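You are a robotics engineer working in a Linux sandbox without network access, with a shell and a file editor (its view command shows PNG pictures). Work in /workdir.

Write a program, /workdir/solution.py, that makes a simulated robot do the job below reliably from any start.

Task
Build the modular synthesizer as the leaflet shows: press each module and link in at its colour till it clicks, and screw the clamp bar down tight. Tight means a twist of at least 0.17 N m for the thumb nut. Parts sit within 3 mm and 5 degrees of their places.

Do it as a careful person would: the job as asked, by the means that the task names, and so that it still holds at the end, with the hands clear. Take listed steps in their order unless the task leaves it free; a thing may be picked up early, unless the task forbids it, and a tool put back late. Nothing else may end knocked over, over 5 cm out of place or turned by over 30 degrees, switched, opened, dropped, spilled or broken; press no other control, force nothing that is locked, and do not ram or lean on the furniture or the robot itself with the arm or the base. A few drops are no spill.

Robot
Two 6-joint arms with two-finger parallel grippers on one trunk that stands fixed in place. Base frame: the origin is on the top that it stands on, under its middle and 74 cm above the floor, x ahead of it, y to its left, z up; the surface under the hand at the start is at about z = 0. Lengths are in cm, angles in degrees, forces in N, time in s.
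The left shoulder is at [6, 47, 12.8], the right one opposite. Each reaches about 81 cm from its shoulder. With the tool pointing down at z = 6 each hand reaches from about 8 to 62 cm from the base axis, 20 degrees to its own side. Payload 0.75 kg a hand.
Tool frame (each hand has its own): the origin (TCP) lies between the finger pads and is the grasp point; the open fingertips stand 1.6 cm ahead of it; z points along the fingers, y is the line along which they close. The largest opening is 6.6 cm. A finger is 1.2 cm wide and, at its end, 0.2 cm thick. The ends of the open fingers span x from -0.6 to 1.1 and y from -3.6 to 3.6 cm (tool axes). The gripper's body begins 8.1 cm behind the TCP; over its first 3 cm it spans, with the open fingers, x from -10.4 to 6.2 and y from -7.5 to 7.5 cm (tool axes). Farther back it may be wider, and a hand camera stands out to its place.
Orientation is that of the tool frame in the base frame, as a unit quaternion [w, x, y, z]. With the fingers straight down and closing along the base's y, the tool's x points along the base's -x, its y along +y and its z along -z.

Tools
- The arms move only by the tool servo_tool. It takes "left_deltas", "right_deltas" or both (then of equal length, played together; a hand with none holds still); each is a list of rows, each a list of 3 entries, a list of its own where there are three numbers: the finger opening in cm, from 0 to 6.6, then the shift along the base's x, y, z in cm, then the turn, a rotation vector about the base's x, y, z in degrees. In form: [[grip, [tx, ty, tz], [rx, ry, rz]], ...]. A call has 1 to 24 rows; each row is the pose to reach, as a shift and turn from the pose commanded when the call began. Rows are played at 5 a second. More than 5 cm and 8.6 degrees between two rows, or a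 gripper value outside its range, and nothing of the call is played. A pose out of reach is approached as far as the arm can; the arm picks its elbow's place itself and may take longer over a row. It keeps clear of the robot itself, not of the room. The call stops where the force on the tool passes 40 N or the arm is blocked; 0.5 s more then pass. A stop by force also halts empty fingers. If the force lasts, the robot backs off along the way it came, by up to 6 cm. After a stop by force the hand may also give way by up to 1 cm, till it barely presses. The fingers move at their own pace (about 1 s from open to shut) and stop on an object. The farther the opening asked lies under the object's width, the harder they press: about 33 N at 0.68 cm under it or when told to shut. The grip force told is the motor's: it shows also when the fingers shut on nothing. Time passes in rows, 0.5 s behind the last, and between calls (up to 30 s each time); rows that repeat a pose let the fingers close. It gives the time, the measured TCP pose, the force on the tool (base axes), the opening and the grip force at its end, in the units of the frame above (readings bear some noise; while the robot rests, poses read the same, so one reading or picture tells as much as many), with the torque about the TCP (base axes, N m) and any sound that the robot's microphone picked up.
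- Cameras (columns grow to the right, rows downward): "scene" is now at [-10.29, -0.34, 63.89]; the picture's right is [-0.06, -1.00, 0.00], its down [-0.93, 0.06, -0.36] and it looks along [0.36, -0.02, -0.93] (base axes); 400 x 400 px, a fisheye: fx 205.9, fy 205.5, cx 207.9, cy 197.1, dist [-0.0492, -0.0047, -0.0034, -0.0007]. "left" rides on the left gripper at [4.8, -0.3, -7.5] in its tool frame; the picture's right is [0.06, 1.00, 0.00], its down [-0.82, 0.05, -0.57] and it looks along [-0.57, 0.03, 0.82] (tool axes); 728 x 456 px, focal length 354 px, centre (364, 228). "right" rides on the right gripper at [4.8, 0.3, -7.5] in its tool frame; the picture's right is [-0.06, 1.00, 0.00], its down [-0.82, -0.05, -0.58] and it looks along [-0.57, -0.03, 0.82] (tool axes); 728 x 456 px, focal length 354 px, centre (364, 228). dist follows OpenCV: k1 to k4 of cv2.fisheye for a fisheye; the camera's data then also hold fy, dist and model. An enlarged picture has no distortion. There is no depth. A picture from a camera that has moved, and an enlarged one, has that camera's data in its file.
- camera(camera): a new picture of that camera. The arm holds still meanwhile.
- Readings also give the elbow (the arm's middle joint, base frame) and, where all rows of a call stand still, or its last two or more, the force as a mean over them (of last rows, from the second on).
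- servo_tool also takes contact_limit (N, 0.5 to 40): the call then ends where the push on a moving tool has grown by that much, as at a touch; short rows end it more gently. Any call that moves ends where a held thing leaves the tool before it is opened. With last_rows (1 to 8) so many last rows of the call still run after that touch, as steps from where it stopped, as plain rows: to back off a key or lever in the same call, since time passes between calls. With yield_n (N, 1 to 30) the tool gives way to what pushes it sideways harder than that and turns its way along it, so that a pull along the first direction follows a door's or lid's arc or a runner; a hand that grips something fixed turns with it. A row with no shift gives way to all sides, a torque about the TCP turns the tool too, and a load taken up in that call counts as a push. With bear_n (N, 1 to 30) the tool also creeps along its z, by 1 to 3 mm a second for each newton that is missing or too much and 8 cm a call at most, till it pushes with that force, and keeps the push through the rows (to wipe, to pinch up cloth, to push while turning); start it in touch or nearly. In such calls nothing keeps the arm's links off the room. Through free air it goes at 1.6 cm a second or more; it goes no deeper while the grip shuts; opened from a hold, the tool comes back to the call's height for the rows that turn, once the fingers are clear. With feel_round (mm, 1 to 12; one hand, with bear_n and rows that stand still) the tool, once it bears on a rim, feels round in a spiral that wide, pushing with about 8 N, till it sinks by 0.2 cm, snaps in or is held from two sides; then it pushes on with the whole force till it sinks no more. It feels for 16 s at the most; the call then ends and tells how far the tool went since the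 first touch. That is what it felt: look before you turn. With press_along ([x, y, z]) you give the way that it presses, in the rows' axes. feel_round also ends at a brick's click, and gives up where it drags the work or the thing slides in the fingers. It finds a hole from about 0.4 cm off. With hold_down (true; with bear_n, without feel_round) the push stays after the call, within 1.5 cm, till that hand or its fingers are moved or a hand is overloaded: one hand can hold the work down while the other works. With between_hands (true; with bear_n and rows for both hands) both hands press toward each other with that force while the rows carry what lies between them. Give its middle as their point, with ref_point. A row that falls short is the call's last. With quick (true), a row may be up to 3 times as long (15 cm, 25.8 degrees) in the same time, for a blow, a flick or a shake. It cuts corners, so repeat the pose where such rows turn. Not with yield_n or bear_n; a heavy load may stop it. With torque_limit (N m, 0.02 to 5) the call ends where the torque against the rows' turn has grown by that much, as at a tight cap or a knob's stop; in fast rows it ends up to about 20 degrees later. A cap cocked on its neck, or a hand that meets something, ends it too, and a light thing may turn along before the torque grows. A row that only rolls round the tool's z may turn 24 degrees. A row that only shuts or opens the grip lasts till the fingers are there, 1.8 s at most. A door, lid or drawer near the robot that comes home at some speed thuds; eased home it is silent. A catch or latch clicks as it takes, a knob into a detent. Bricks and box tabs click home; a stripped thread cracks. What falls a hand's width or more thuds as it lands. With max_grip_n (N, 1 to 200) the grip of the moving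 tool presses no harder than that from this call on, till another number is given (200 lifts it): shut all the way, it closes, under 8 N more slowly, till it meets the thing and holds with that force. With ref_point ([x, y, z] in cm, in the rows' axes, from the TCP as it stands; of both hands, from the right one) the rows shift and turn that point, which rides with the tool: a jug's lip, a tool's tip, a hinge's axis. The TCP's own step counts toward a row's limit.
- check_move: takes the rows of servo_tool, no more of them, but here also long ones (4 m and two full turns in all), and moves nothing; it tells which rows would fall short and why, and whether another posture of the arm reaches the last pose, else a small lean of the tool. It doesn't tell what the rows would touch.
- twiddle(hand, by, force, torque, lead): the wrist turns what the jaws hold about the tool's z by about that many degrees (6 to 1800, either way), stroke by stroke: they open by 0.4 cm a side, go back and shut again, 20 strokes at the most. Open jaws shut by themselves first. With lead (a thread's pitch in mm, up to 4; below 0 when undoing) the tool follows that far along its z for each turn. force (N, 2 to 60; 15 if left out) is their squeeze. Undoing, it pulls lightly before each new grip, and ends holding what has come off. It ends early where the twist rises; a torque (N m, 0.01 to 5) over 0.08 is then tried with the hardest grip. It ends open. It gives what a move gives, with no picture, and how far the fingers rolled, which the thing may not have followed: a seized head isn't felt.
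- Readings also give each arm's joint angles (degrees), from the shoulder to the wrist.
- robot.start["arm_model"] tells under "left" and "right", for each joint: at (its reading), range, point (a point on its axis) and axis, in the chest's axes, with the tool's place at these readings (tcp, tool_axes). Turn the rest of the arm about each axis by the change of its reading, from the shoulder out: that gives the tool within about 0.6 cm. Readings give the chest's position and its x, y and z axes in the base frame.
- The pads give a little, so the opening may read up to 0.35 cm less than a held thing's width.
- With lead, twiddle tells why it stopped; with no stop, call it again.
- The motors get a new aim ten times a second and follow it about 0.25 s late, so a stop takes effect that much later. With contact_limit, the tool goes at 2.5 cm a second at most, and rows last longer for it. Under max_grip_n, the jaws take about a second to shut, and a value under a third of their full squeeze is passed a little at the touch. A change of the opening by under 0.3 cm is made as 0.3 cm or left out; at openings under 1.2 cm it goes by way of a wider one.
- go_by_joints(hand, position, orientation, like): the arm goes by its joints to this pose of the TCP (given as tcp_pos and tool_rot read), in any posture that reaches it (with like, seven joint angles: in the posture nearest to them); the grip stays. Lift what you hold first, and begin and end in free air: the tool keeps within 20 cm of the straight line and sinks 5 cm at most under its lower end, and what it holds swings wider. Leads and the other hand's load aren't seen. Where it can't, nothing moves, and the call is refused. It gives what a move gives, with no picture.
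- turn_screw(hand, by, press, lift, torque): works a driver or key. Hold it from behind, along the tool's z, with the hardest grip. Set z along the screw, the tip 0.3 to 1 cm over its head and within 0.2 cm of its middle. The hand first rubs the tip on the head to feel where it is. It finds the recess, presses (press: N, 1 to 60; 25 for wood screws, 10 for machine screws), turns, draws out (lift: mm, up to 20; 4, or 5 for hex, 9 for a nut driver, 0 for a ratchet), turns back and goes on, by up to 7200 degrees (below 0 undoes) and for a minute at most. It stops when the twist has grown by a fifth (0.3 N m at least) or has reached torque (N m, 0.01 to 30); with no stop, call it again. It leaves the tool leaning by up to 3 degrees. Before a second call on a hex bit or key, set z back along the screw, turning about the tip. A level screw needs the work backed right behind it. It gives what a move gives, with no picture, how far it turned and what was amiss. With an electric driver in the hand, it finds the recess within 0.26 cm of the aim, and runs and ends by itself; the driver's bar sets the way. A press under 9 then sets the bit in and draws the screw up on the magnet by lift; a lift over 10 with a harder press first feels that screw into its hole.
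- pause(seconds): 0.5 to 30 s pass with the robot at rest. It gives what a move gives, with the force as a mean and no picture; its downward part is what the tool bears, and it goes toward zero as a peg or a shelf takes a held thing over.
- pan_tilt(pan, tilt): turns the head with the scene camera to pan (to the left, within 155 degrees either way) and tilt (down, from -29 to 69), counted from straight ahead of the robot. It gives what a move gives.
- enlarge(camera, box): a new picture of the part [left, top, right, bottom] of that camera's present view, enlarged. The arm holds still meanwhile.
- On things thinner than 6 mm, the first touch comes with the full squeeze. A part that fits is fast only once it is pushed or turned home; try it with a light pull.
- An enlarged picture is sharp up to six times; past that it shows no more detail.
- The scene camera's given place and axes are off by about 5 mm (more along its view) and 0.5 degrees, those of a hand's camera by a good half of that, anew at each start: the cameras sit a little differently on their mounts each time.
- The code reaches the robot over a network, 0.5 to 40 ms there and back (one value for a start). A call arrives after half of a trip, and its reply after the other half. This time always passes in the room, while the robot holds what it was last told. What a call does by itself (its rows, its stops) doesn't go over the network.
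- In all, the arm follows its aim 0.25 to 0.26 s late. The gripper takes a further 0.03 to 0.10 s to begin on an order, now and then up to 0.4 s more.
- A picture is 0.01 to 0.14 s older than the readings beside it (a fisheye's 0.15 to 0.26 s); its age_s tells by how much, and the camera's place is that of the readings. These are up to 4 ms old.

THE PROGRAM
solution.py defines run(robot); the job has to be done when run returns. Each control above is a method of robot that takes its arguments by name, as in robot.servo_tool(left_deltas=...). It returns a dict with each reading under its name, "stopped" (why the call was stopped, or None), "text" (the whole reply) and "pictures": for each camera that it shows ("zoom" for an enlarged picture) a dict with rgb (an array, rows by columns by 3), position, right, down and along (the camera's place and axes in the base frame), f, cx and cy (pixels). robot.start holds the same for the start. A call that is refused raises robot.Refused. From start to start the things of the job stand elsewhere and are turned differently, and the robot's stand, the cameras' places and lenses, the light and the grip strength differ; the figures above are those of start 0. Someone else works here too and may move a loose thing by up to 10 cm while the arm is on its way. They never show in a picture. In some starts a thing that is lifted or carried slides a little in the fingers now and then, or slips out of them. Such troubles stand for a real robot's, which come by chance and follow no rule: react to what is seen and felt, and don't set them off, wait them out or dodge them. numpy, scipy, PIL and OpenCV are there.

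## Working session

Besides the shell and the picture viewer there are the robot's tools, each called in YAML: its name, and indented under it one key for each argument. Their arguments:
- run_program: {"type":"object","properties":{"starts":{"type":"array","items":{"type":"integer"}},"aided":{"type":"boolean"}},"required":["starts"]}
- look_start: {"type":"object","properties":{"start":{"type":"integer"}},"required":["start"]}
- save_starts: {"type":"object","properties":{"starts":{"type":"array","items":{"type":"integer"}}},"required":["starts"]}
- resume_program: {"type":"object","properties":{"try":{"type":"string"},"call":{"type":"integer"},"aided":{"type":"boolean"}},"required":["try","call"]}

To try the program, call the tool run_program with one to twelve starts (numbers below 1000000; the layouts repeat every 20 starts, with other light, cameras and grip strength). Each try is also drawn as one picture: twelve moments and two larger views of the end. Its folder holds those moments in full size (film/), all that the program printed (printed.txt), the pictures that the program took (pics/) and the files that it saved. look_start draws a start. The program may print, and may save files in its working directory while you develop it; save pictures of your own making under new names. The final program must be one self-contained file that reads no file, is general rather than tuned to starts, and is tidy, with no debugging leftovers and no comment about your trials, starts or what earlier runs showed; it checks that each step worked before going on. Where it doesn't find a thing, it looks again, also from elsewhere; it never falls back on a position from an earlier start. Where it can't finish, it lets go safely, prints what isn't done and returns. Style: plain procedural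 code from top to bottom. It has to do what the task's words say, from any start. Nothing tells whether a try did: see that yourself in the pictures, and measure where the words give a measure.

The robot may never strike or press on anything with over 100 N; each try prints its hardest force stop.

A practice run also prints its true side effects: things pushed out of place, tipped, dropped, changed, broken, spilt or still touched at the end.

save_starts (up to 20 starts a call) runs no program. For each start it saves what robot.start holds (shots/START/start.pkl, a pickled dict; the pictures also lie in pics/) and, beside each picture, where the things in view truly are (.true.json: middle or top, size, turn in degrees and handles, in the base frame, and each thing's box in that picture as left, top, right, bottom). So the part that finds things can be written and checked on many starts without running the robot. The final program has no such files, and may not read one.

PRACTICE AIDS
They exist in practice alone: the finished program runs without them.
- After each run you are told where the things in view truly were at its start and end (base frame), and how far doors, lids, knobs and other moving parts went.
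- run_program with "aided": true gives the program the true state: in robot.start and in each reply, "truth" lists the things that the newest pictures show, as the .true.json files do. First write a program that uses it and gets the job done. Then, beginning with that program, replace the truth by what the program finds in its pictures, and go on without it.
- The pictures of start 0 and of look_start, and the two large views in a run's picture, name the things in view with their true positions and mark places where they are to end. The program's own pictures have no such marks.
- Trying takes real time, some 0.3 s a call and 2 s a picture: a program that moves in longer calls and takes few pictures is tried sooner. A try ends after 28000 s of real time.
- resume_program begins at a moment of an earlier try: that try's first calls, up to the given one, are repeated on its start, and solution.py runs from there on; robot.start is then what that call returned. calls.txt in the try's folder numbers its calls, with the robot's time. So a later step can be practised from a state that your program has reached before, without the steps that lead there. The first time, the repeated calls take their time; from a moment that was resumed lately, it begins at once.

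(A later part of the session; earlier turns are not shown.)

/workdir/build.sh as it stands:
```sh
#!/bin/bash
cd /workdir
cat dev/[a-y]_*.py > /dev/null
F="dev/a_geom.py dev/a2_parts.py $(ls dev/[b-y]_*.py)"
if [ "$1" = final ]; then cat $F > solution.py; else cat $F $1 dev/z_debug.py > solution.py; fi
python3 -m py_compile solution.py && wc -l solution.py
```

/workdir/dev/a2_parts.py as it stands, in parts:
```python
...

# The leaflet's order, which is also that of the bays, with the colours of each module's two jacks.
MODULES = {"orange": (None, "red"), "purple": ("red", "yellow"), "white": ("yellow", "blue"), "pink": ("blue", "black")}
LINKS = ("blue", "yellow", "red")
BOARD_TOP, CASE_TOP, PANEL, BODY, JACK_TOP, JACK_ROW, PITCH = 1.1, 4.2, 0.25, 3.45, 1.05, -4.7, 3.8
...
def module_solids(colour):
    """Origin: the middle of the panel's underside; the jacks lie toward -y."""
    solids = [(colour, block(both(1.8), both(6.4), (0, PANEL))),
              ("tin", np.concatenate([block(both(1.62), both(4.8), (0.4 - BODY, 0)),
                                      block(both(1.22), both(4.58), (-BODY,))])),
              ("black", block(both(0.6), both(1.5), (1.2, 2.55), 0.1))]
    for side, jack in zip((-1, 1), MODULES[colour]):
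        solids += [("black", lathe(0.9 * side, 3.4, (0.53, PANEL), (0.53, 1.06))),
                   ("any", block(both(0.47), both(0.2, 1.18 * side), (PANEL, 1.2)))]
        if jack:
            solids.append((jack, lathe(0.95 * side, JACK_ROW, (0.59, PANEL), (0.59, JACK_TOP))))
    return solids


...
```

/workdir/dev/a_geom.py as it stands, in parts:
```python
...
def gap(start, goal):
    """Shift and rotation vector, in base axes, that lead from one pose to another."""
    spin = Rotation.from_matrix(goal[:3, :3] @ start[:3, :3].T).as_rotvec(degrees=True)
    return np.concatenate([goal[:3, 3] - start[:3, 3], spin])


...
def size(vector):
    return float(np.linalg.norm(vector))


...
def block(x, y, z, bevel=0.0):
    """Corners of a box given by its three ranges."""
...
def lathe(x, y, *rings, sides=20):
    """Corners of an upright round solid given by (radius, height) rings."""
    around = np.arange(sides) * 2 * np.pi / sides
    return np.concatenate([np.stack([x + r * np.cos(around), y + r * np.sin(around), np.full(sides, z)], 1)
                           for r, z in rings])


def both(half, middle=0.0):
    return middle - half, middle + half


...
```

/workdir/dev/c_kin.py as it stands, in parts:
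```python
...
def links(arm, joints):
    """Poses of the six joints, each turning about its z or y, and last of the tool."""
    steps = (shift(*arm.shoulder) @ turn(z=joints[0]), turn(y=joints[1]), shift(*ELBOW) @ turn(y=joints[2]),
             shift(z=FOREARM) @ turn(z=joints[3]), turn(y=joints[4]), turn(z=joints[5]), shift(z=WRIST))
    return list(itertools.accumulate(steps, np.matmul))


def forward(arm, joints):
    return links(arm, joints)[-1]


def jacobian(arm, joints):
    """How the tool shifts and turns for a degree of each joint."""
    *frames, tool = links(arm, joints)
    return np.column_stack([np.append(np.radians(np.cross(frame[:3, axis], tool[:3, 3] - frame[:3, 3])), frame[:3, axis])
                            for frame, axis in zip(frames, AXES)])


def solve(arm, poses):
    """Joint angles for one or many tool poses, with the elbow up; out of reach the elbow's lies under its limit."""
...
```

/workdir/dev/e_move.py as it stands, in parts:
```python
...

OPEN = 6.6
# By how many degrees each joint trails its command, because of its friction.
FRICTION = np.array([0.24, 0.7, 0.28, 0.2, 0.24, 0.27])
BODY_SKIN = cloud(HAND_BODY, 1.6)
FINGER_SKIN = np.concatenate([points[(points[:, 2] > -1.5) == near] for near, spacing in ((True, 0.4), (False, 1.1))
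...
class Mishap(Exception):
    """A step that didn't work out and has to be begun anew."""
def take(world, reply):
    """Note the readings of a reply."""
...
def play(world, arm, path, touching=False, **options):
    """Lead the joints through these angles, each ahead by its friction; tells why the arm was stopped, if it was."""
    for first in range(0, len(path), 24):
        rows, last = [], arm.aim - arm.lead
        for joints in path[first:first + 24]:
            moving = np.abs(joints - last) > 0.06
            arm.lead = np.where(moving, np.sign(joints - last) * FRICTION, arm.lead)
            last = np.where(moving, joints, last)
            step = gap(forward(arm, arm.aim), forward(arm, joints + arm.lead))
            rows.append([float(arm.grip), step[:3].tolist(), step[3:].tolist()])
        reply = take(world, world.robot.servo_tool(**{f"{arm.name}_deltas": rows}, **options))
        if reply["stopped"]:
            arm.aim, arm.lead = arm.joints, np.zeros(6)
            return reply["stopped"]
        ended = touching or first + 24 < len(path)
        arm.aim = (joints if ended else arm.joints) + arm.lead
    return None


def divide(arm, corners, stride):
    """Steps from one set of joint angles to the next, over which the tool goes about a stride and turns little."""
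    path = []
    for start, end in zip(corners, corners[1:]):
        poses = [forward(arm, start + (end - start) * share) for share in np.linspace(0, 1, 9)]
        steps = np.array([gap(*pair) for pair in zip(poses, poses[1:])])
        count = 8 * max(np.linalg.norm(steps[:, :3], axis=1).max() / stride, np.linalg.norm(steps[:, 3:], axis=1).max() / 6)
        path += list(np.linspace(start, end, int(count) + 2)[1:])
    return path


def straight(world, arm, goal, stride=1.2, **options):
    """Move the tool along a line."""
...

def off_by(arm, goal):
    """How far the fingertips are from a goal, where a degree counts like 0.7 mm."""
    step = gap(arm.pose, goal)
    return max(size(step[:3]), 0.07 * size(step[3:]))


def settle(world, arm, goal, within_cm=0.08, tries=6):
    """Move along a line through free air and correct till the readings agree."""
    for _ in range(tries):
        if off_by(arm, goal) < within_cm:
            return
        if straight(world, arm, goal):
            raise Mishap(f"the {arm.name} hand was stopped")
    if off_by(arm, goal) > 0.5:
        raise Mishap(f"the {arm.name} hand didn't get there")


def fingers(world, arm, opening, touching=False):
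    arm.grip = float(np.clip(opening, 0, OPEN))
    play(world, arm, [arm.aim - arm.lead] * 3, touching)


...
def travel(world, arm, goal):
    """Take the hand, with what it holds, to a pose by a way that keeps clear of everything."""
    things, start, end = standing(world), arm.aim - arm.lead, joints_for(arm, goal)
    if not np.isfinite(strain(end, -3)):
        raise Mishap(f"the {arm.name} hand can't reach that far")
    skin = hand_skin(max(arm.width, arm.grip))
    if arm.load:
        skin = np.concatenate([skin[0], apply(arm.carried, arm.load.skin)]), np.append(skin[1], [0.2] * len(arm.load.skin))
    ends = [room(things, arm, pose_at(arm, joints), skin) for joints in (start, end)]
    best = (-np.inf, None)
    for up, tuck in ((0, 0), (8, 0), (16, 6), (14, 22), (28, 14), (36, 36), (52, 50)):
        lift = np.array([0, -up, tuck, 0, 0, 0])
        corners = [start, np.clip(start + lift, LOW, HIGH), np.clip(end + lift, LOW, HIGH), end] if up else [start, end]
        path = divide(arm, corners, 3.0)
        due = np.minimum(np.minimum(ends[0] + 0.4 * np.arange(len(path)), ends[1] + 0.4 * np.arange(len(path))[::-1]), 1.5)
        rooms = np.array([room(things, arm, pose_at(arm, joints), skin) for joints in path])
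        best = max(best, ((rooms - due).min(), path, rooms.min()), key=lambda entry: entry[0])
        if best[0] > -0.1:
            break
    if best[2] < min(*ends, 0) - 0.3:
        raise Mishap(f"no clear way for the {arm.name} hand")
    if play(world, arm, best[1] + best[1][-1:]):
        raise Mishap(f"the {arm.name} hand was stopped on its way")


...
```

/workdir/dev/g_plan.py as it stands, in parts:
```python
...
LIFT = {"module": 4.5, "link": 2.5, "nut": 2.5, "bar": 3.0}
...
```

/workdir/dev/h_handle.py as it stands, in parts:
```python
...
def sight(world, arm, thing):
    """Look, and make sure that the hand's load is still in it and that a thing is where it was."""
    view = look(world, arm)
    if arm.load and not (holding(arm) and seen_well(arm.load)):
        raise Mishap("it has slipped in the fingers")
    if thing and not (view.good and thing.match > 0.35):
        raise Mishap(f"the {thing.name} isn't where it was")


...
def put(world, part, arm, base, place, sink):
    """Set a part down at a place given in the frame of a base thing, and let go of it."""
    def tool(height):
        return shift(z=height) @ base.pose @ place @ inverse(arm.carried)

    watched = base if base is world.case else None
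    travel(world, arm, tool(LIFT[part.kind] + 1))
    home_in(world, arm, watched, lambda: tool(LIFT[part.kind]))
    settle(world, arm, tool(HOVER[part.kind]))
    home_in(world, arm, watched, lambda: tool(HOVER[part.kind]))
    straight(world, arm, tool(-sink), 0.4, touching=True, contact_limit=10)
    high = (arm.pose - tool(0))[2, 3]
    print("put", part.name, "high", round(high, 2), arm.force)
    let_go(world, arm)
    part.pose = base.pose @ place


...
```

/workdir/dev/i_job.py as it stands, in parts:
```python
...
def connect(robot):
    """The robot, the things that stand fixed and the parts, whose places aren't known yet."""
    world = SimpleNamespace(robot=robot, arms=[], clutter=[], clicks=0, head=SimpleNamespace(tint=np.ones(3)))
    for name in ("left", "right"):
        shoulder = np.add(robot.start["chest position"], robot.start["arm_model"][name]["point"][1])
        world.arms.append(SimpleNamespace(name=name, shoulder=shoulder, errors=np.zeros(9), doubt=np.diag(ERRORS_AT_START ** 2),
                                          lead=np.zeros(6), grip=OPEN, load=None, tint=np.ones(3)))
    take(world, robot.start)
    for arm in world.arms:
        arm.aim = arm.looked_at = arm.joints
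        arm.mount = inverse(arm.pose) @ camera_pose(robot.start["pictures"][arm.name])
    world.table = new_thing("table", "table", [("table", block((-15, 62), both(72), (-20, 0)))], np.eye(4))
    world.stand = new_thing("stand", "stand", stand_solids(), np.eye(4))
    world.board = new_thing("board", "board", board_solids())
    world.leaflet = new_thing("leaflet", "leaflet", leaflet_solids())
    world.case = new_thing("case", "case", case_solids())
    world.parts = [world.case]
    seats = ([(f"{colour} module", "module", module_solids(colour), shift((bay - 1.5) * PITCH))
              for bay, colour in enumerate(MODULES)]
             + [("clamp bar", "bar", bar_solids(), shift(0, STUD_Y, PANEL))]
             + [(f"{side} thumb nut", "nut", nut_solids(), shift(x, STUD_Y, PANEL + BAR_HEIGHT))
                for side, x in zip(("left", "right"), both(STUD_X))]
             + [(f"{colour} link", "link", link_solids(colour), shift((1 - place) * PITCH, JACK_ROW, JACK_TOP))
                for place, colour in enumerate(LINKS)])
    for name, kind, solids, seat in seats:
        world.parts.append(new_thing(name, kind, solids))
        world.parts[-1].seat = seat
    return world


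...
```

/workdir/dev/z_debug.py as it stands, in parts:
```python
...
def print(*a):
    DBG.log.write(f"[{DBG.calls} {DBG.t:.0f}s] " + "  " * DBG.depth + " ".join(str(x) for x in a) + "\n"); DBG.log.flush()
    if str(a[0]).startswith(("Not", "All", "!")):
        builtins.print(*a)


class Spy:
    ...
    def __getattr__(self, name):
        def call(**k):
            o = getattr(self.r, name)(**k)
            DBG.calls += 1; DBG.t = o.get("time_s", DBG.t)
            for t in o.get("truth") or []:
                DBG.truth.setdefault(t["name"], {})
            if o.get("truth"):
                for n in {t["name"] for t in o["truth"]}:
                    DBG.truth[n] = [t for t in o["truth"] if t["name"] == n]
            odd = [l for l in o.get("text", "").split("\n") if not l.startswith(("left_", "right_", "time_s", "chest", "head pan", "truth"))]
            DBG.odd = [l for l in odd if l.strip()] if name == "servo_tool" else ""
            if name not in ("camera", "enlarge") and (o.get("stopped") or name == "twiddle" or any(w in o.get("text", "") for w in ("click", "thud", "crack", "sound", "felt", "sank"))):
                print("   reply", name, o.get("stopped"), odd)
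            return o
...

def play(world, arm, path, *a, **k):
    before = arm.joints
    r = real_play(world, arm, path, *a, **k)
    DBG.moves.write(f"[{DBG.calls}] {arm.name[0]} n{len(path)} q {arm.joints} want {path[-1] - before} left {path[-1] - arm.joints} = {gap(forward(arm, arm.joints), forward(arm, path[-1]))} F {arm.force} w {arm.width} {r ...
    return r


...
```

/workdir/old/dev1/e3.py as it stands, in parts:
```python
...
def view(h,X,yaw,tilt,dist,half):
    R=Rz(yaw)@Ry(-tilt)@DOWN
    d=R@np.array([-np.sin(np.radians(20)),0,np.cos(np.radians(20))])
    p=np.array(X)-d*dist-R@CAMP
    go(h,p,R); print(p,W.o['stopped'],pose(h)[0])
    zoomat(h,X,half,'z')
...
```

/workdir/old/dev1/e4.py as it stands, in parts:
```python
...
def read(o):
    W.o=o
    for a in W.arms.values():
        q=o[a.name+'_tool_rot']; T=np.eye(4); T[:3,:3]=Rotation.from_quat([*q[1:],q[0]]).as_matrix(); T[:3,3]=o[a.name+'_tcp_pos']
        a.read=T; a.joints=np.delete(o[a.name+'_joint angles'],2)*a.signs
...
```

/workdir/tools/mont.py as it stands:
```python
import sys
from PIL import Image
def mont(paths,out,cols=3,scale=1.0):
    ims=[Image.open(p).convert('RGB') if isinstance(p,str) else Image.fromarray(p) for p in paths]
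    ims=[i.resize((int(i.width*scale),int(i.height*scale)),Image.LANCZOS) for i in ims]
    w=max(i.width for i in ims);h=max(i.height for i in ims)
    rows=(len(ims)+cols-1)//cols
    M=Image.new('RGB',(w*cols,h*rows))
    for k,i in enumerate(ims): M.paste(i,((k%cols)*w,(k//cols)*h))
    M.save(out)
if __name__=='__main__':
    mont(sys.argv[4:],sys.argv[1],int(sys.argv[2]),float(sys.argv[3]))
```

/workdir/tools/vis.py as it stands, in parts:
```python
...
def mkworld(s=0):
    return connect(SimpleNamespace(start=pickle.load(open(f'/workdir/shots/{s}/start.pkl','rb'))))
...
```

```bash
cd /workdir; python3 - <<'E'
exec(open('tools/vis.py').read())
L=pickle.load(open('runs/008_start2/log.pkl','rb'))
arm=mkworld().arms[1]
q0=None
for l in L:
    if l['tag'] in('settle','j1','j4','big1'):
        a=l['arms']['right']; qa=solve(arm,a['aim']); qr=solve(arm,a['read']); q0=qa if q0 is None else q0
        W=np.r_[np.array(l['o']['right_contact_force'])/100,l['o']['right_ft_torque']]
        J=jacobian(arm,qr); J[:3]*=180/np.pi
        print(l['tag'],(qa-q0)[[1,4]],qr-q0,'| tau',J.T@W)
E
```

```text
settle [0. 0.] [ 0.29 -0.03  0.24 -0.86  0.62  0.27] | tau [-0.34  1.31  3.46 -0.11  2.02 -0.11]
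settle [0. 0.] [ 0.25 -0.01  0.2  -0.86  0.65  0.23] | tau [-0.38  1.08  3.26 -0.13  2.   -0.12]
settle [0. 0.] [ 0.26  0.02  0.12 -0.86  0.68  0.24] | tau [ 0.01  1.03  3.11  0.08  1.91 -0.08]
settle [0. 0.] [ 0.28 -0.07  0.25 -0.9   0.5   0.27] | tau [-0.18  0.79  3.06 -0.02  1.98 -0.06]
settle [0. 0.] [ 0.29 -0.05  0.22 -0.9   0.51  0.28] | tau [-0.12  0.33  1.74 -0.01  1.28 -0.1 ]
settle [0. 0.] [ 0.3  -0.04  0.19 -0.9   0.52  0.28] | tau [-0.43  0.47  1.75 -0.17  1.2  -0.06]
j1 [ 0.4 -0. ] [-0.02  0.56 -0.1  -0.92  0.47  0.43] | tau [-0.14  0.16  1.85  0.02  1.35  0.01]
j1 [ 0.8 -0. ] [-0.03  0.66 -0.22 -0.86  0.39  0.31] | tau [-0.31 -0.93 -0.47 -0.1   0.19 -0.02]
j1 [ 1.2 -0. ] [ 0.01  1.39 -0.26 -0.85  0.62  0.35] | tau [-0.34  0.05  1.71 -0.03  1.31  0.08]
j1 [ 1.6 -0. ] [ 0.04  1.39 -0.19 -0.88  0.14  0.26] | tau [-0.38 -1.49 -1.26 -0.16 -0.15 -0.01]
j1 [ 2. -0.] [-0.02  2.08 -0.16 -0.78  0.4   0.21] | tau [-0.24 -0.34  0.7  -0.15  0.67 -0.1 ]
j1 [ 2.4 -0. ] [ 0.04  2.18 -0.14 -0.87  0.23  0.39] | tau [-0.04 -1.36 -1.07  0.   -0.04 -0.08]
j1 [ 2. -0.] [ 0.09  2.15 -0.07 -1.04  0.49  0.44] | tau [-0.28  0.33  1.52 -0.1   0.97 -0.06]
j1 [ 1.6 -0. ] [ 0.03  2.09  0.02 -1.04  0.45  0.37] | tau [-0.24 -0.02  0.33 -0.06  0.26  0.02]
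j1 [ 1.2 -0. ] [ 0.06  2.15 -0.09 -1.1   0.6   0.29] | tau [-0.35  1.24  1.88 -0.08  0.77  0.09]
j1 [ 0.8 -0. ] [ 0.08  2.11 -0.05 -0.99  0.41  0.31] | tau [ 0.05  0.62 -1.04  0.02 -1.17  0.08]
j1 [ 0.4 -0. ] [ 0.11  1.85 -0.1  -1.07  0.41  0.45] | tau [ 0.22  0.39 -1.65  0.1  -1.61 -0.08]
j1 [0. 0.] [ 0.07  1.14 -0.07 -1.03  0.07  0.41] | tau [-0.28 -0.27 -3.45 -0.17 -2.62  0.1 ]
j1 [-0.4  0. ] [ 0.16  1.18 -0.18 -1.15  0.59  0.49] | tau [-0.32  1.54  0.28 -0.13 -0.7   0.07]
j1 [-0.8  0. ] [ 0.14  0.47  0.01 -1.06  0.24  0.36] | tau [-0.08 -0.02 -2.26 -0.09 -1.79  0.09]
j1 [-1.2  0. ] [ 0.15  0.06 -0.12 -1.08  0.11  0.25] | tau [-0.23 -0.15 -2.94 -0.18 -2.27 -0.06]
j1 [-1.6  0. ] [ 0.15 -0.02 -0.14 -0.95  0.68  0.25] | tau [ 0.36  1.47 -0.54  0.07 -1.23 -0.05]
j1 [-2.  0.] [ 0.18 -0.5  -0.07 -1.02  0.52  0.27] | tau [-0.15  1.48 -0.03 -0.16 -0.9  -0.09]
j1 [-2.4  0. ] [ 0.17 -0.96  0.   -1.    0.4   0.26] | tau [-0.18  1.22 -0.51 -0.15 -1.07 -0.06]
j1 [-2.  0.] [ 0.17 -0.99 -0.01 -1.    0.44  0.26] | tau [-0.17  1.09  0.83 -0.03 -0.01 -0.06]
j1 [-1.6  0. ] [ 0.13 -0.9  -0.21 -0.93  0.19  0.22] | tau [-0.33 -0.73 -2.04 -0.17 -1.18 -0.07]
j1 [-1.2  0. ] [ 0.1  -0.97 -0.1  -0.83  0.21  0.2 ] | tau [-0.13 -0.49 -0.68 -0.13 -0.18 -0.03]
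j1 [-0.8  0. ] [ 0.2  -0.78 -0.12 -1.    0.34  0.29] | tau [-0.6  -0.01  0.95 -0.23  0.8  -0.07]
j1 [-0.4  0. ] [ 0.21 -0.24 -0.18 -0.82  0.48  0.31] | tau [ 0.25 -0.15  1.34  0.04  1.11  0.01]
j1 [0. 0.] [ 0.18 -0.12 -0.09 -0.88  0.37  0.28] | tau [ 0.15 -0.28  0.49  0.16  0.59 -0.02]
j4 [0.  0.4] [ 0.28  0.47 -0.22 -0.98  1.03  0.37] | tau [-0.15  0.7   2.68 -0.02  1.72 -0.05]
j4 [0.  0.8] [ 0.3   0.55 -0.32 -0.99  1.32  0.39] | tau [-0.32  0.51  1.15 -0.19  0.59 -0.04]
j4 [0.  1.2] [ 0.27  0.55 -0.35 -0.89  1.4   0.37] | tau [-0.27 -0.81 -1.54 -0.2  -0.92 -0.02]
j4 [0.  1.6] [ 0.28  0.47 -0.12 -0.96  1.61  0.37] | tau [-0.22 -0.82 -2.42 -0.11 -1.54 -0.04]
j4 [0. 2.] [ 0.3   0.55 -0.22 -1.14  2.19  0.38] | tau [ 0.08 -0.31 -1.32  0.09 -1.   -0.03]
j4 [0.  2.4] [ 0.25  0.54 -0.13 -1.06  2.68  0.33] | tau [ 0.02 -0.07 -0.11 -0.05 -0.08 -0.01]
j4 [0. 2.] [ 0.25  0.52 -0.12 -0.94  2.23  0.33] | tau [-0.44 -0.77 -1.14 -0.2  -0.39 -0.03]
j4 [0.  1.6] [ 0.25  0.52 -0.12 -0.94  2.23  0.33] | tau [-0.34  0.41  1.84 -0.14  1.22 -0.03]
j4 [0.  1.2] [ 0.26  0.61 -0.28 -0.98  2.14  0.35] | tau [-0.23  0.59  1.67 -0.05  1.11  0.01]
j4 [0.  0.8] [ 0.26  0.51 -0.11 -1.    1.4   0.35] | tau [-0.07  0.7   1.31  0.01  0.78 -0.05]
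j4 [0.  0.4] [ 0.32  0.56 -0.2  -1.09  1.14  0.41] | tau [-0.47 -0.1   0.37 -0.22  0.43 -0.05]
j4 [0. 0.] [ 0.29  0.56 -0.2  -1.01  0.52  0.39] | tau [-0.1  -0.04  0.54 -0.06  0.51 -0.05]
j4 [ 0.  -0.4] [ 0.27  0.63 -0.28 -1.    0.28  0.37] | tau [ 0.03 -0.33  0.08 -0.01  0.35 -0.03]
j4 [ 0.  -0.8] [ 0.29  0.56 -0.2  -1.04 -0.15  0.4 ] | tau [ 0.11 -0.06  0.74  0.08  0.68 -0.02]
j4 [ 0.  -1.2] [ 0.26  0.51 -0.13 -0.97 -0.53  0.37] | tau [ 0.04  0.16  1.3   0.03  1.07 -0.01]
j4 [ 0.  -1.6] [ 0.26  0.54 -0.19 -0.95 -1.01  0.37] | tau [-0.06  0.26  1.06  0.03  0.79 -0.  ]
j4 [ 0. -2.] [ 0.26  0.61 -0.29 -0.98 -1.39  0.38] | tau [ 0.04  0.06  0.72  0.    0.63 -0.04]
j4 [ 0.  -2.4] [ 0.31  0.57 -0.22 -1.07 -1.73  0.43] | tau [ 0.05  1.    1.65  0.02  0.82 -0.05]
j4 [ 0. -2.] [ 0.29  0.61 -0.29 -0.98 -1.39  0.41] | tau [ 0.05  0.36  0.47 -0.03  0.08  0.02]
j4 [ 0.  -1.6] [ 0.26  0.59 -0.26 -0.88 -1.34  0.37] | tau [-0.31 -0.46 -0.47 -0.19 -0.2  -0.02]
j4 [ 0.  -1.2] [ 0.28  0.52 -0.1  -1.   -0.97  0.39] | tau [-0.38 -0.02  0.08 -0.11 -0.   -0.02]
j4 [ 0.  -0.8] [ 0.27  0.53 -0.01 -0.96 -0.93  0.38] | tau [ 0.19 -1.06 -2.69  0.03 -1.62  0.02]
j4 [ 0.  -0.4] [ 0.31  0.57 -0.08 -1.05 -0.02  0.41] | tau [-0.13  0.28  0.24 -0.11 -0.03  0.04]
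j4 [0. 0.] [ 0.3   0.62 -0.16 -0.96  0.32  0.4 ] | tau [ 0.03 -0.52 -0.93 -0.05 -0.51  0.04]
big1 [ 3. -0.] [ 3.19  3.   -0.08 -0.99  0.45  0.33] | tau [-0.01  0.09  1.44  0.04  1.07 -0.1 ]
big1 [ 3. -0.] [ 3.22  3.1  -0.13 -1.04  0.5   0.36] | tau [ 0.1   0.71  1.77  0.03  1.04 -0.12]
big1 [ 3. -0.] [ 3.21  3.13 -0.17 -1.04  0.52  0.35] | tau [-0.35  0.15  1.25 -0.09  0.92 -0.08]
big1 [ 3. -0.] [ 3.22  3.14 -0.2  -1.04  0.53  0.24] | tau [-0.25 -0.09  1.14 -0.11  0.96 -0.08]
big1 [0. 3.] [0.49 1.72 2.71 2.06 3.76 3.26] | tau [-0.31  1.38  0.1  -0.12 -0.68  0.02]
big1 [0. 3.] [0.47 1.63 2.49 2.06 3.82 3.25] | tau [-0.08  0.83 -0.5   0.03 -0.88  0.  ]
big1 [0. 3.] [0.44 1.55 2.56 2.11 3.73 3.22] | tau [ 0.07  1.05 -0.51  0.14 -1.    0.05]
big1 [0. 3.] [0.43 1.56 2.51 2.11 3.77 3.21] | tau [ 0.25  0.95 -0.76  0.22 -1.12  0.05]
```

```bash
cd /workdir; python3 - <<'E'
exec(open('tools/vis.py').read())
for s in (2,9):
  L=pickle.load(open(f'runs/008_start{s}/log.pkl','rb'))
  arm=mkworld().arms[1]
  q0=None; D=[]
  for l in L:
    a=l['arms']['right']; qa=solve(arm,a['aim']); qr=solve(arm,a['read']); q0=qa if q0 is None else q0
    D.append(a['joints']-qr)
    if l['tag'] in('settle','j1') and s==9:
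        print(l['tag'],(qa-q0)[[1,4]],qr-q0,a['joints']-q0, gap(a['aim'],a['read']))
  print(np.mean(D,0),np.std(D,0))
E
```

```text
[ 0.    0.01 -0.01  0.03  0.01 -0.05] [0.04 0.05 0.07 0.06 0.07 0.06]
settle [0. 0.] [ 0.13 -0.7   0.38 -0.17 -0.3   0.01] [ 0.03 -0.75  0.41 -0.   -0.36 -0.07] [-0.09 -0.08  0.35  0.46 -0.46  0.11]
settle [0. 0.] [ 0.14 -0.71  0.45 -0.17 -0.36  0.02] [ 0.03 -0.65  0.51 -0.   -0.36 -0.07] [-0.1  -0.08  0.32  0.46 -0.46  0.11]
settle [0. 0.] [ 0.14 -0.74  0.53 -0.17 -0.42  0.03] [ 0.03 -0.65  0.51 -0.   -0.36 -0.07] [-0.11 -0.09  0.3   0.46 -0.46  0.11]
settle [0. 0.] [ 0.1  -0.61  0.37 -0.13 -0.23 -0.01] [ 0.03 -0.65  0.51 -0.   -0.36 -0.07] [-0.09 -0.09  0.28  0.34 -0.34  0.11]
settle [0. 0.] [ 0.11 -0.62  0.44 -0.13 -0.29 -0.  ] [ 0.13 -0.65  0.51 -0.   -0.36 -0.07] [-0.1  -0.09  0.25  0.34 -0.34  0.11]
settle [0. 0.] [ 0.12 -0.63  0.5  -0.13 -0.34  0.01] [ 0.13 -0.65  0.61 -0.   -0.36  0.03] [-0.11 -0.09  0.23  0.34 -0.34  0.11]
j1 [ 0.4 -0. ] [-0.16 -0.2   0.3  -0.19 -0.47  0.07] [-0.17 -0.15  0.21 -0.1  -0.36 -0.07] [ 0.16 -0.1   0.31  0.58 -0.54 -0.23]
j1 [ 0.8 -0. ] [-0.13 -0.08  0.25 -0.16 -0.13  0.1 ] [-0.17 -0.05  0.21 -0.   -0.16 -0.07] [ 0.06 -0.2   0.56  0.58 -0.51 -0.23]
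j1 [ 1.2 -0. ] [-0.12  0.6   0.23 -0.15  0.13  0.11] [-0.17  0.65  0.21 -0.    0.14 -0.07] [ 0.03 -0.24  0.35  0.13 -0.25 -0.23]
j1 [ 1.6 -0. ] [-0.17  0.8   0.2  -0.04 -0.23  0.06] [-0.17  0.75  0.21 -0.   -0.26 -0.07] [ 0.09 -0.14  0.52  0.7  -0.45 -0.23]
j1 [ 2. -0.] [-0.18  1.36  0.23 -0.04  0.1   0.05] [-0.17  1.35  0.31 -0.    0.04 -0.07] [ 0.04 -0.24  0.39  0.25 -0.18 -0.23]
j1 [ 2.4 -0. ] [-0.13  1.32  0.44 -0.06 -0.48  0.1 ] [-0.17  1.45  0.31 -0.   -0.36  0.03] [ 0.06 -0.15  0.62  0.94 -0.61 -0.23]
j1 [ 2. -0.] [-0.18  1.47  0.29 -0.04 -0.07  0.04] [-0.17  1.45  0.31 -0.   -0.06  0.03] [ 0.07 -0.2   0.27  0.25 -0.18 -0.23]
j1 [ 1.6 -0. ] [-0.17  1.52  0.16 -0.    0.42  0.06] [-0.17  1.55  0.21 -0.    0.34  0.03] [ 0.01 -0.25 -0.02 -0.44  0.24 -0.23]
j1 [ 1.2 -0. ] [-0.03  1.49  0.2  -0.17 -0.21  0.2 ] [-0.07  1.45  0.21 -0.1  -0.26  0.13] [ 0.09 -0.01 -0.33 -0.33 -0.02 -0.23]
j1 [ 0.8 -0. ] [-0.    1.49  0.21 -0.2   0.29  0.23] [-0.07  1.45  0.21 -0.1   0.24  0.13] [ 0.01 -0.12 -0.64 -1.14  0.41 -0.23]
j1 [ 0.4 -0. ] [ 0.01  1.17  0.27 -0.22 -0.12  0.24] [-0.07  1.25  0.21 -0.1  -0.06  0.13] [ 0.08 -0.   -0.75 -0.91  0.26 -0.23]
j1 [0. 0.] [-0.03  0.61  0.37 -0.18 -0.42  0.2 ] [-0.07  0.65  0.31 -0.1  -0.36  0.13] [ 0.12  0.04 -0.67 -0.57  0.11 -0.23]
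j1 [-0.4  0. ] [-0.05  0.36  0.37 -0.12 -0.28  0.18] [-0.07  0.45  0.31 -0.1  -0.26  0.13] [ 0.11  0.01 -0.79 -0.81  0.31 -0.23]
j1 [-0.8  0. ] [-0.02  0.11  0.27 -0.17 -0.08  0.21] [ 0.03  0.15  0.31 -0.1  -0.16  0.13] [ 0.09  0.01 -0.85 -1.04  0.39 -0.23]
j1 [-1.2  0. ] [ 0.   -0.25  0.3  -0.2  -0.16  0.23] [ 0.03 -0.25  0.31 -0.1  -0.16  0.13] [ 0.1   0.04 -0.9  -1.04  0.36 -0.23]
j1 [-1.6  0. ] [-0.03 -0.86  0.33 -0.12 -0.19  0.2 ] [ 0.03 -0.85  0.31 -0.2  -0.26  0.13] [ 0.09  0.02 -0.75 -0.82  0.33 -0.23]
j1 [-2.  0.] [-0.   -1.58  0.46 -0.18 -0.43  0.22] [ 0.03 -1.45  0.31 -0.2  -0.26  0.13] [ 0.09  0.02 -0.57 -0.48  0.07 -0.23]
j1 [-2.4  0. ] [-0.02 -1.53  0.33 -0.15  0.07  0.21] [ 0.03 -1.55  0.31 -0.2   0.04  0.13] [ 0.06 -0.03 -0.85 -1.17  0.5  -0.23]
j1 [-2.  0.] [ 0.01 -1.58  0.39 -0.24 -0.25  0.23] [ 0.03 -1.55  0.31 -0.2  -0.16  0.13] [ 0.08 -0.02 -0.53 -0.59  0.07 -0.23]
j1 [-1.6  0. ] [-0.01 -1.59  0.4  -0.18 -0.36  0.22] [ 0.03 -1.55  0.41 -0.2  -0.36  0.13] [ 0.06 -0.04 -0.22 -0.13 -0.13 -0.23]
j1 [-1.2  0. ] [ 0.   -1.55  0.35 -0.24 -0.24  0.23] [ 0.03 -1.55  0.31 -0.2  -0.26  0.13] [ 0.03 -0.11  0.09  0.1  -0.32 -0.23]
j1 [-0.8  0. ] [ 0.01 -1.33  0.33 -0.16  0.12  0.24] [ 0.03 -1.35  0.31 -0.1   0.04  0.13] [-0.07 -0.22  0.24 -0.01 -0.18 -0.23]
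j1 [-0.4  0. ] [ 0.01 -1.28  0.3  -0.19 -0.31  0.24] [ 0.03 -1.25  0.41 -0.1  -0.36  0.13] [-0.   -0.13  0.53  0.68 -0.6  -0.23]
j1 [0. 0.] [-0.02 -0.83  0.53 -0.17 -0.32  0.21] [ 0.03 -0.75  0.41 -0.1  -0.16  0.13] [-0.02 -0.19  0.37  0.46 -0.46 -0.23]
[-0.    0.02 -0.02  0.05  0.01 -0.08] [0.05 0.05 0.07 0.06 0.07 0.06]
```

```bash
cd /workdir; python3 - <<'E'
p='dev/e_move.py'; s=open(p).read()
a=s.index('def play('); b=s.index('def divide(')
s=s[:a]+'''def play(world, arm, path, touching=False, ease=1.0, **options):
    """Lead the joints through these angles, each ahead by its friction; tells why the arm was stopped, if it was.

    Afterwards the arm's aim follows its readings, unless it is touching something.
    """
    for first in range(0, len(path), 24):
        rows, last, way = [], arm.aim, arm.way
        for joints in path[first:first + 24]:
            moving = np.abs(joints - last) > 0.06
            arm.way, last = np.where(moving, np.sign(joints - last), arm.way), np.where(moving, joints, last)
            step = gap(forward(arm, arm.aim), forward(arm, joints + ease * (arm.way - way) * friction(arm, joints)))
            rows.append([float(arm.grip), step[:3].tolist(), step[3:].tolist()])
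        reply = take(world, world.robot.servo_tool(**{f"{arm.name}_deltas": rows}, **options))
        if reply["stopped"]:
            arm.aim, arm.way = arm.joints, np.zeros(6)
            return reply["stopped"]
        trust = 0.0 if touching or first + 24 < len(path) else 0.7 if len(path) < 4 else 1.0
        arm.aim = joints + trust * (arm.joints - joints)
    return None


def friction(arm, joints):
    """By how many degrees each joint trails its command; the shoulder's share grows with the arm's reach."""
    reach = size((links(arm, joints)[4][:3, 3] - arm.shoulder)[:2])
    return np.array([0.22, 0.014 * reach, 0.22, 0.12, 0.15, 0.2])


'''+s[b:]
s=s.replace("arm.aim - arm.lead","arm.aim")
s=s.replace('''# By how many degrees each joint trails its command, because of its friction.
FRICTION = np.array([0.24, 0.7, 0.28, 0.2, 0.24, 0.27])
''','')
a=s.index('def off_by('); b=s.index('def fingers(')
s=s[:a]+'''def off_by(arm, goal):
    """How far the fingertips are from a goal; the height counts by half, and a degree like 0.7 mm."""
    step = gap(arm.pose, goal)
    return max(size(step[:2]), abs(step[2]) / 2, 0.07 * size(step[3:]))


def settle(world, arm, goal, within_cm=0.1, tries=6):
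    """Move along a line through free air and correct till the readings agree."""
    for attempt in range(tries):
        if off_by(arm, goal) < within_cm:
            return
        if straight(world, arm, goal, ease=0.8 ** attempt):
            raise Mishap(f"the {arm.name} hand was stopped")
    if off_by(arm, goal) > 0.5:
        raise Mishap(f"the {arm.name} hand didn't get there")


'''+s[b:]
open(p,'w').write(s)
p='dev/i_job.py'; s=open(p).read()
s=s.replace("lead=np.zeros(6)","way=np.zeros(6)")
open(p,'w').write(s)
p='dev/z_debug.py'; s=open(p).read()
s=s.replace("if l.strip()]","if l.strip() and 'joints allow' not in l]")
open(p,'w').write(s)
E
grep -n "lead" dev/*.py; ./build.sh
```

```text
dev/a_geom.py:40:    """Shift and rotation vector, in base axes, that lead from one pose to another."""
dev/b_see.py:120:    """How well the colours change as due across these places (any leading axes, then one per outline point).
1514 solution.py
```

run_program:
  starts: [2]
  aided: true

```text
start 2: the program ran to its end; ended at 79 s after 42 calls; force stops 0; side effects: ms oscillator is still touched; picture: runs/011_start2/film.png
truly, at the start (base frame, cm): synthesizer case middle [33.3, 2.9, 4.5], turned -90.0 degrees; clamp bar middle [20.8, -17.6, 2.4], turned -90.0 degrees; orange oscillator module middle [32.8, -30.5, 2.8], turned -64.0 degrees; purple filter module middle [34.3, 19.9, 4.1], turned -92.0 degrees; white amplifier module middle [34.3, 28.4, 4.1], turned -88.0 degrees; pink output module middle [34.3, -14.1, 4.1], turned -93.0 degrees; thumb nut middle [13.4, 9.1, 0.8], turned -69.0 degrees; thumb nut middle [15.1, 2.1, 0.8], turned -45.0 degrees; red shorting link middle [7.6, 21.3, 0.6], turned -63.0 degrees; yellow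 shorting link middle [12.9, 15.5, 0.6], turned -111.0 degrees; blue shorting link middle [19.1, 26.8, 1.7], turned -161.0 degrees; yellow kids t-shirt middle [31.2, 47.7, 2.7], its own corners (two of the hem, then the upper outer ends) [[24.3, 49.2, 0.1], [37.8, 58.7, 0.7], [38.8, 45.0, 0.2], [31.0, 46.4, 0.1]], the middle of its top edge [37.4, 44.9, 0.6], 20% lying open; synthesizer kit board middle [30.8, 2.9, 1.0], turned -90.0 degrees; stickers stock case middle [73.5, -25.0, 4.0], turned 0.0 degrees; synthesizer leaflet middle [53.9, 2.9, 13.3], turned -90.0 degrees
truly, at the end (base frame, cm): synthesizer case middle [33.3, 2.9, 4.5], turned -90.0 degrees; clamp bar middle [20.8, -17.6, 2.4], turned -90.0 degrees; orange oscillator module middle [32.7, 8.9, 9.0], turned -90.0 degrees; purple filter module middle [34.3, 19.9, 4.1], turned -92.0 degrees; white amplifier module middle [34.3, 28.4, 4.1], turned -88.0 degrees; pink output module middle [34.3, -14.1, 4.1], turned -93.0 degrees; red shorting link middle [7.6, 21.3, 0.6], turned -63.0 degrees; yellow shorting link middle [12.9, 15.5, 0.6], turned -111.0 degrees; blue shorting link middle [19.1, 26.8, 1.7], turned -161.0 degrees; synthesizer kit board middle [30.8, 2.9, 1.0], turned -90.0 degrees; synthesizer leaflet middle [53.9, 2.9, 13.3], turned -90.0 degrees; yellow kids t-shirt middle [31.2, 47.7, 2.7], its own corners (two of the hem, then the upper outer ends) [[24.3, 49.2, 0.1], [37.8, 58.7, 0.7], [38.8, 45.0, 0.2], [31.0, 46.4, 0.1]], the middle of its top edge [37.4, 44.9, 0.6], 20% lying open
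!    1511, in run
   1401, in run
   1301, in carry
   1280, in put
   1235, in home_in
   1225, in sight
<run_path>.Mishap: the case isn't where it was

! calls 42 cpu 20
```

```bash
cd /workdir/runs/011_start2; grep -v park log.txt | sed -n '/carry/,$p' | cut -c1-300 | head -120
```

```text
[27 54s] carry  orange module 
[27 54s]   locate  orange module
[27 54s]     inspect  orange module
[29 58s]       look right True err [-0.2  -0.22  0.18 -0.88  0.38  0.41  0.2   0.34  0.01] | case 134/0.81 err [ 0.1   0.23 -1.17] tilt 0/0; orange module 230/0.74 err [ 0.09 -0.09  0.17] tilt 88/88; purple module 59/0.71 err [0.19 0.23 0.09] tilt 3/0; white module 48/0.75 err [0.17 0.27 0.08] tilt 
[29 58s]   plan r w3.0 l48 (40/48) from [ 32.45 -30.67   2.99] t88 to [33.41  8.83  5.93]
[29 58s]   pick  orange module 
[32 64s]     look right True err [-0.13 -0.18  0.29 -0.89 -0.08  0.44  0.1   0.33  0.18] | orange module 323/0.65 err [ 0.16 -0.05  0.14] tilt 88/88; pink module 30/0.37 err [ 0.11 -0.15  0.05] tilt 3/0
[34 66s]     look right True err [-0.14 -0.18  0.29 -0.87 -0.08  0.45  0.09  0.33  0.18] | orange module 341/0.64 err [ 0.15 -0.05  0.14] tilt 88/88; pink module 29/0.31 err [ 0.11 -0.15  0.05] tilt 3/0
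[39 72s]     look right True err [-0.15 -0.14  0.29 -0.91 -0.04  0.38  0.07  0.36  0.17] | pink module 53/0.72 err [0.17 0.01 0.07] tilt 1/0; orange module 316/0.78 err [ 0.07 -0.03  0.14] tilt 87/87 | carried [-0.09  0.01 -0.02  0.04 -0.09 -0.17] w 2.93 like 0.93
[39 72s]   put  orange module right case  
[42 79s]     look right True err [ 0.04 -0.3   0.3  -0.72  0.17  0.38  0.11  0.28  0.17] | purple module 19/0.11 err [0.19 0.23 0.09] tilt 3/0; orange module 305/0.61 err [ 0.25 -0.07  0.16] tilt 5/4 | carried [-0.08  0.   -0.   -0.13  0.14 -0.22] w 2.93 like 0.78
[42 79s]     MISHAP the case isn't where it was
[42 79s]   MISHAP the case isn't where it was
[42 79s] !    1511, in run
   1401, in run
   1301, in carry
   1280, in put
   1235, in home_in
   1225, in sight
<run_path>.Mishap: the case isn't where it was

[42 79s] ! calls 42 cpu 20
```

```bash
cd /workdir/runs/011_start2; python3 /workdir/tools/mont.py /workdir/view/a.png 2 1 L0039.jpg L0042.jpg; tail -12 moves.txt | cut -c1-300
```

```text
[22] r n18 q [ 83.63 -18.83 118.62  -1.36  82.02  84.07] want [114.04   7.43  18.37  -0.35 -25.46 113.94] left [-0.45 -0.83  0.78  1.36 -1.76 -0.89] = [-0.25  0.22 -0.05  1.95  1.15  0.23] F [ 0.5 -0.1  4.8] w 6.61  []
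[24] r n12 q [68.42 23.26 55.21 -6.08 94.83 37.56] want [-15.15  42.31 -64.82  -4.86  12.81 -46.55] left [ 0.06  0.22 -1.41 -0.15  0.   -0.03] = [ 0.14  0.35  0.6   1.05 -0.58  0.06] F [ -5.1 -13.2  -5.9] w 6.61  []
[26] r n12 q [ 56.59  30.58  56.04   6.57  85.86 -34.02] want [-11.52   6.31   2.42  11.2  -10.21 -71.3 ] left [ 0.31 -1.01  1.59 -1.45 -1.25  0.28] = [ 0.09 -0.26  0.03 -0.25 -1.52 -0.17] F [-2.2 -2.9  1.9] w 6.61  []
[28] r n15 q [ 15.52 -13.37 116.32  10.62  74.02 -77.96] want [-40.71 -43.95  61.42   3.34 -12.93 -43.42] left [ 0.37  0.01  1.13 -0.71 -1.09  0.52] = [-0.16 -0.11 -0.62 -0.72 -0.04 -0.17] F [6.6 3.6 2.4] w 6.61  []
[30] r n3 q [ 15.47 -13.43 116.37  10.63  74.03 -78.01] want [0. 0. 0. 0. 0. 0.] left [ 0.05  0.05 -0.05 -0.   -0.01  0.05] = [ 0.02  0.03  0.    0.   -0.    0.  ] F [5.19 2.8  0.7 ] w 4.0  []
[31] r n22 q [ 43.97 -25.02 159.57 -59.17  15.4  -89.57] want [ 30.88  -9.82  43.34 -79.53 -57.11   0.12] left [ 2.38  1.78  0.14 -9.73  1.52 11.69] = [ 0.02  0.32 -0.34 -0.42 -0.9  -0.64] F [6.3 2.5 0.3] w 4.0  []
[33] r n2 q [ 45.88 -22.3  159.61 -72.26  16.67 -74.83] want [  1.65   2.5    0.18 -13.14   1.02  14.74] left [-0.26 -0.23  0.13 -0.05 -0.25 -0.  ] = [-0.   -0.06  0.03  0.22 -0.02 -0.06] F [ 1.  -0.6  1.8] w 4.0  []
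[35] r n4 q [  43.51  -13.79  158.97 -102.18   14.35  -45.84] want [ -2.79   8.32  -0.94 -29.35  -2.26  28.29] left [-0.42 -0.18 -0.3   0.57  0.06 -0.7 ] = [ 0.28 -0.05  0.22  0.12 -0.34 -0.38] F [-6.1 -2.8  1. ] w 4.0  []
[36] r n2 q [  42.37  -12.54  158.39 -106.87   14.22  -41.35] want [-0.85  1.51 -0.6  -5.28  0.19  4.97] left [ 0.29  0.26 -0.02 -0.58  0.33  0.48] = [ 0.    0.07 -0.05 -0.24 -0.18  0.23] F [-5.2 -3.6  0.7] w 4.0  []
[37] r n3 q [  42.5   -12.33  158.39 -108.53   14.56  -39.86] want [ 0.09  0.08 -0.01 -0.18  0.1   0.14] left [-0.04 -0.13  0.    1.48 -0.24 -1.35] = [-0.08 -0.05 -0.03 -0.03  0.33 -0.11] F [-3.65 -1.58  0.37] w 2.93  []
[38] r n5 q [ 42.09 -22.54 154.33 -53.3   17.22 -96.68] want [  0.   -11.18  -3.92  55.52   2.5  -57.33] left [ 0.42 -0.97  0.14  0.3  -0.17 -0.51] = [-0.14  0.24  0.39  0.55 -0.59  0.71] F [ 1.6 -0.7 -5.3] w 2.93  []
[41] r n27 q [ 56.88  32.3   74.41  36.63  40.84 -53.3 ] want [ 13.92  52.19 -76.96  96.31  21.03  36.69] left [-0.87 -2.66  2.96  6.37 -2.59 -6.69] = [ 0.2  -0.23  1.95  4.58 -1.09  0.33] F [ -7.7 -11.6  -2. ] w 2.93  []
```

View /workdir/view/a.png

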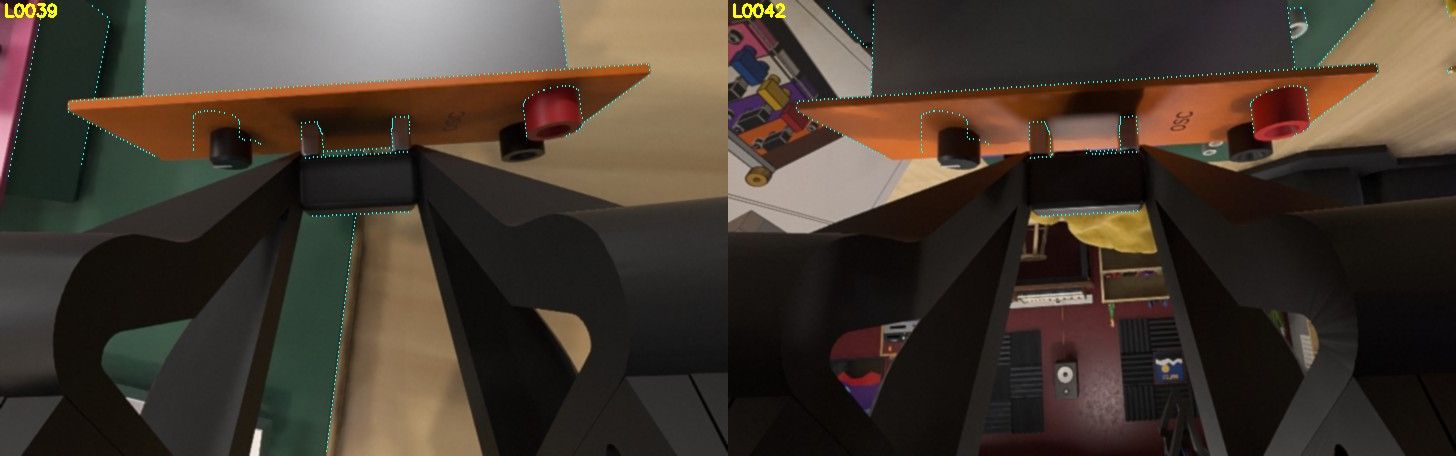

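```bash
cd /workdir; python3 - <<'E'
p='dev/e_move.py'; s=open(p).read()
s=s.replace("for first in range(0, len(path), 24):","for first in range(0, len(path), ROWS):").replace("path[first:first + 24]","path[first:first + ROWS]")
s=s.replace("trust = 0.0 if touching or first + 24 < len(path) else 0.7 if len(path) < 4 else 1.0","trust = 0.0 if touching else 0.7 if len(path) < 4 else 1.0")
s=s.replace("OPEN = 6.6\n","OPEN = 6.6\nROWS = 12\n")
s=s.replace("due = np.minimum(np.minimum(ends[0] + 0.4 * np.arange(len(path)), ends[1] + 0.4 * np.arange(len(path))[::-1]), 1.5)","due = np.minimum(np.minimum(ends[0] + 0.5 * np.arange(len(path)), ends[1] + 0.5 * np.arange(len(path))[::-1]), 2.5)")
open(p,'w').write(s)
p='dev/h_handle.py'; s=open(p).read()
s=s.replace("if thing and not (view.good and thing.match > 0.35):","if thing and thing.sighted > 25 and thing.match < 0.35:")
s=s.replace("tool(LIFT[part.kind] + 1)","tool(LIFT[part.kind] + 2)")
open(p,'w').write(s)
p='dev/a2_parts.py'; s=open(p).read()
s=s.replace('''# The leaflet's order, which is also that of the bays, with the colours of each module's two jacks.
MODULES = {"orange": (None, "red"), "purple": ("red", "yellow"), "white": ("yellow", "blue"), "pink": ("blue", "black")}''','''# The leaflet's order, which is also that of the bays, with the colours of each module's two jacks and its knobs' places.
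MODULES = {"orange": (("black", "red"), (0,)), "purple": (("red", "yellow"), (-0.9, 0.9)),
           "white": (("yellow", "blue"), (0,)), "pink": (("blue", "black"), (-0.9, 0.9))}''')
s=s.replace('''    for side, jack in zip((-1, 1), MODULES[colour]):
        solids += [("black", lathe(0.9 * side, 3.4, (0.53, PANEL), (0.53, 1.06))),
                   ("any", block(both(0.47), both(0.2, 1.18 * side), (PANEL, 1.2)))]
        if jack:
            solids.append((jack, lathe(0.95 * side, JACK_ROW, (0.59, PANEL), (0.59, JACK_TOP))))
    return solids''','''    jacks, knobs = MODULES[colour]
    for side, jack in zip((-1, 1), jacks):
        solids += [(jack, lathe(0.95 * side, JACK_ROW, (0.59, PANEL), (0.59, JACK_TOP))),
                   ("any", block(both(0.47), both(0.2, 1.18 * side), (PANEL, 1.2)))]
    return solids + [("black", lathe(x, 3.4, (0.53, PANEL), (0.53, 1.06))) for x in knobs]''')
open(p,'w').write(s)
E
./build.sh
```

```text
1515 solution.py
```

run_program:
  starts: [2]
  aided: true

```text
start 2: the program ran to its end; ended at 305 s after 247 calls; force stops 0; side effects: none; picture: runs/012_start2/film.png
truly, at the start (base frame, cm): synthesizer case middle [33.3, 2.9, 4.5], turned -90.0 degrees; clamp bar middle [20.8, -17.6, 2.4], turned -90.0 degrees; orange oscillator module middle [32.8, -30.5, 2.8], turned -64.0 degrees; purple filter module middle [34.3, 19.9, 4.1], turned -92.0 degrees; white amplifier module middle [34.3, 28.4, 4.1], turned -88.0 degrees; pink output module middle [34.3, -14.1, 4.1], turned -93.0 degrees; thumb nut middle [13.4, 9.1, 0.8], turned -69.0 degrees; thumb nut middle [15.1, 2.1, 0.8], turned -45.0 degrees; red shorting link middle [7.6, 21.3, 0.6], turned -63.0 degrees; yellow shorting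 link middle [12.9, 15.5, 0.6], turned -111.0 degrees; blue shorting link middle [19.1, 26.8, 1.7], turned -161.0 degrees; yellow kids t-shirt middle [31.2, 47.7, 2.7], its own corners (two of the hem, then the upper outer ends) [[24.3, 49.2, 0.1], [37.8, 58.7, 0.7], [38.8, 45.0, 0.2], [31.0, 46.4, 0.1]], the middle of its top edge [37.4, 44.9, 0.6], 20% lying open; synthesizer kit board middle [30.8, 2.9, 1.0], turned -90.0 degrees; stickers stock case middle [73.5, -25.0, 4.0], turned 0.0 degrees; synthesizer leaflet middle [53.9, 2.9, 13.3], turned -90.0 degrees
truly, at the end (base frame, cm): synthesizer case middle [33.4, 2.9, 4.5], turned -90.0 degrees; clamp bar middle [20.8, -17.6, 2.4], turned -90.0 degrees; orange oscillator module middle [33.3, 8.3, 6.3], turned -90.0 degrees; purple filter module middle [33.3, 4.6, 6.3], turned -90.0 degrees; white amplifier module middle [33.4, 1.0, 6.2], turned -90.0 degrees; pink output module middle [33.4, -2.7, 5.0], turned -90.0 degrees; thumb nut middle [15.1, 2.1, 0.8], turned -45.0 degrees; red shorting link middle [7.6, 21.3, 0.6], turned -63.0 degrees; yellow shorting link middle [12.9, 15.5, 0.6], turned -111.0 degrees; blue shorting link middle [19.2, 26.8, 1.7], turned -161.0 degrees; yellow kids t-shirt middle [31.2, 47.7, 2.7], its own corners (two of the hem, then the upper outer ends) [[24.3, 49.2, 0.1], [37.8, 58.7, 0.7], [38.8, 45.0, 0.2], [31.0, 46.4, 0.1]], the middle of its top edge [37.4, 44.9, 0.6], 20% lying open
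! calls 247 cpu 27
```

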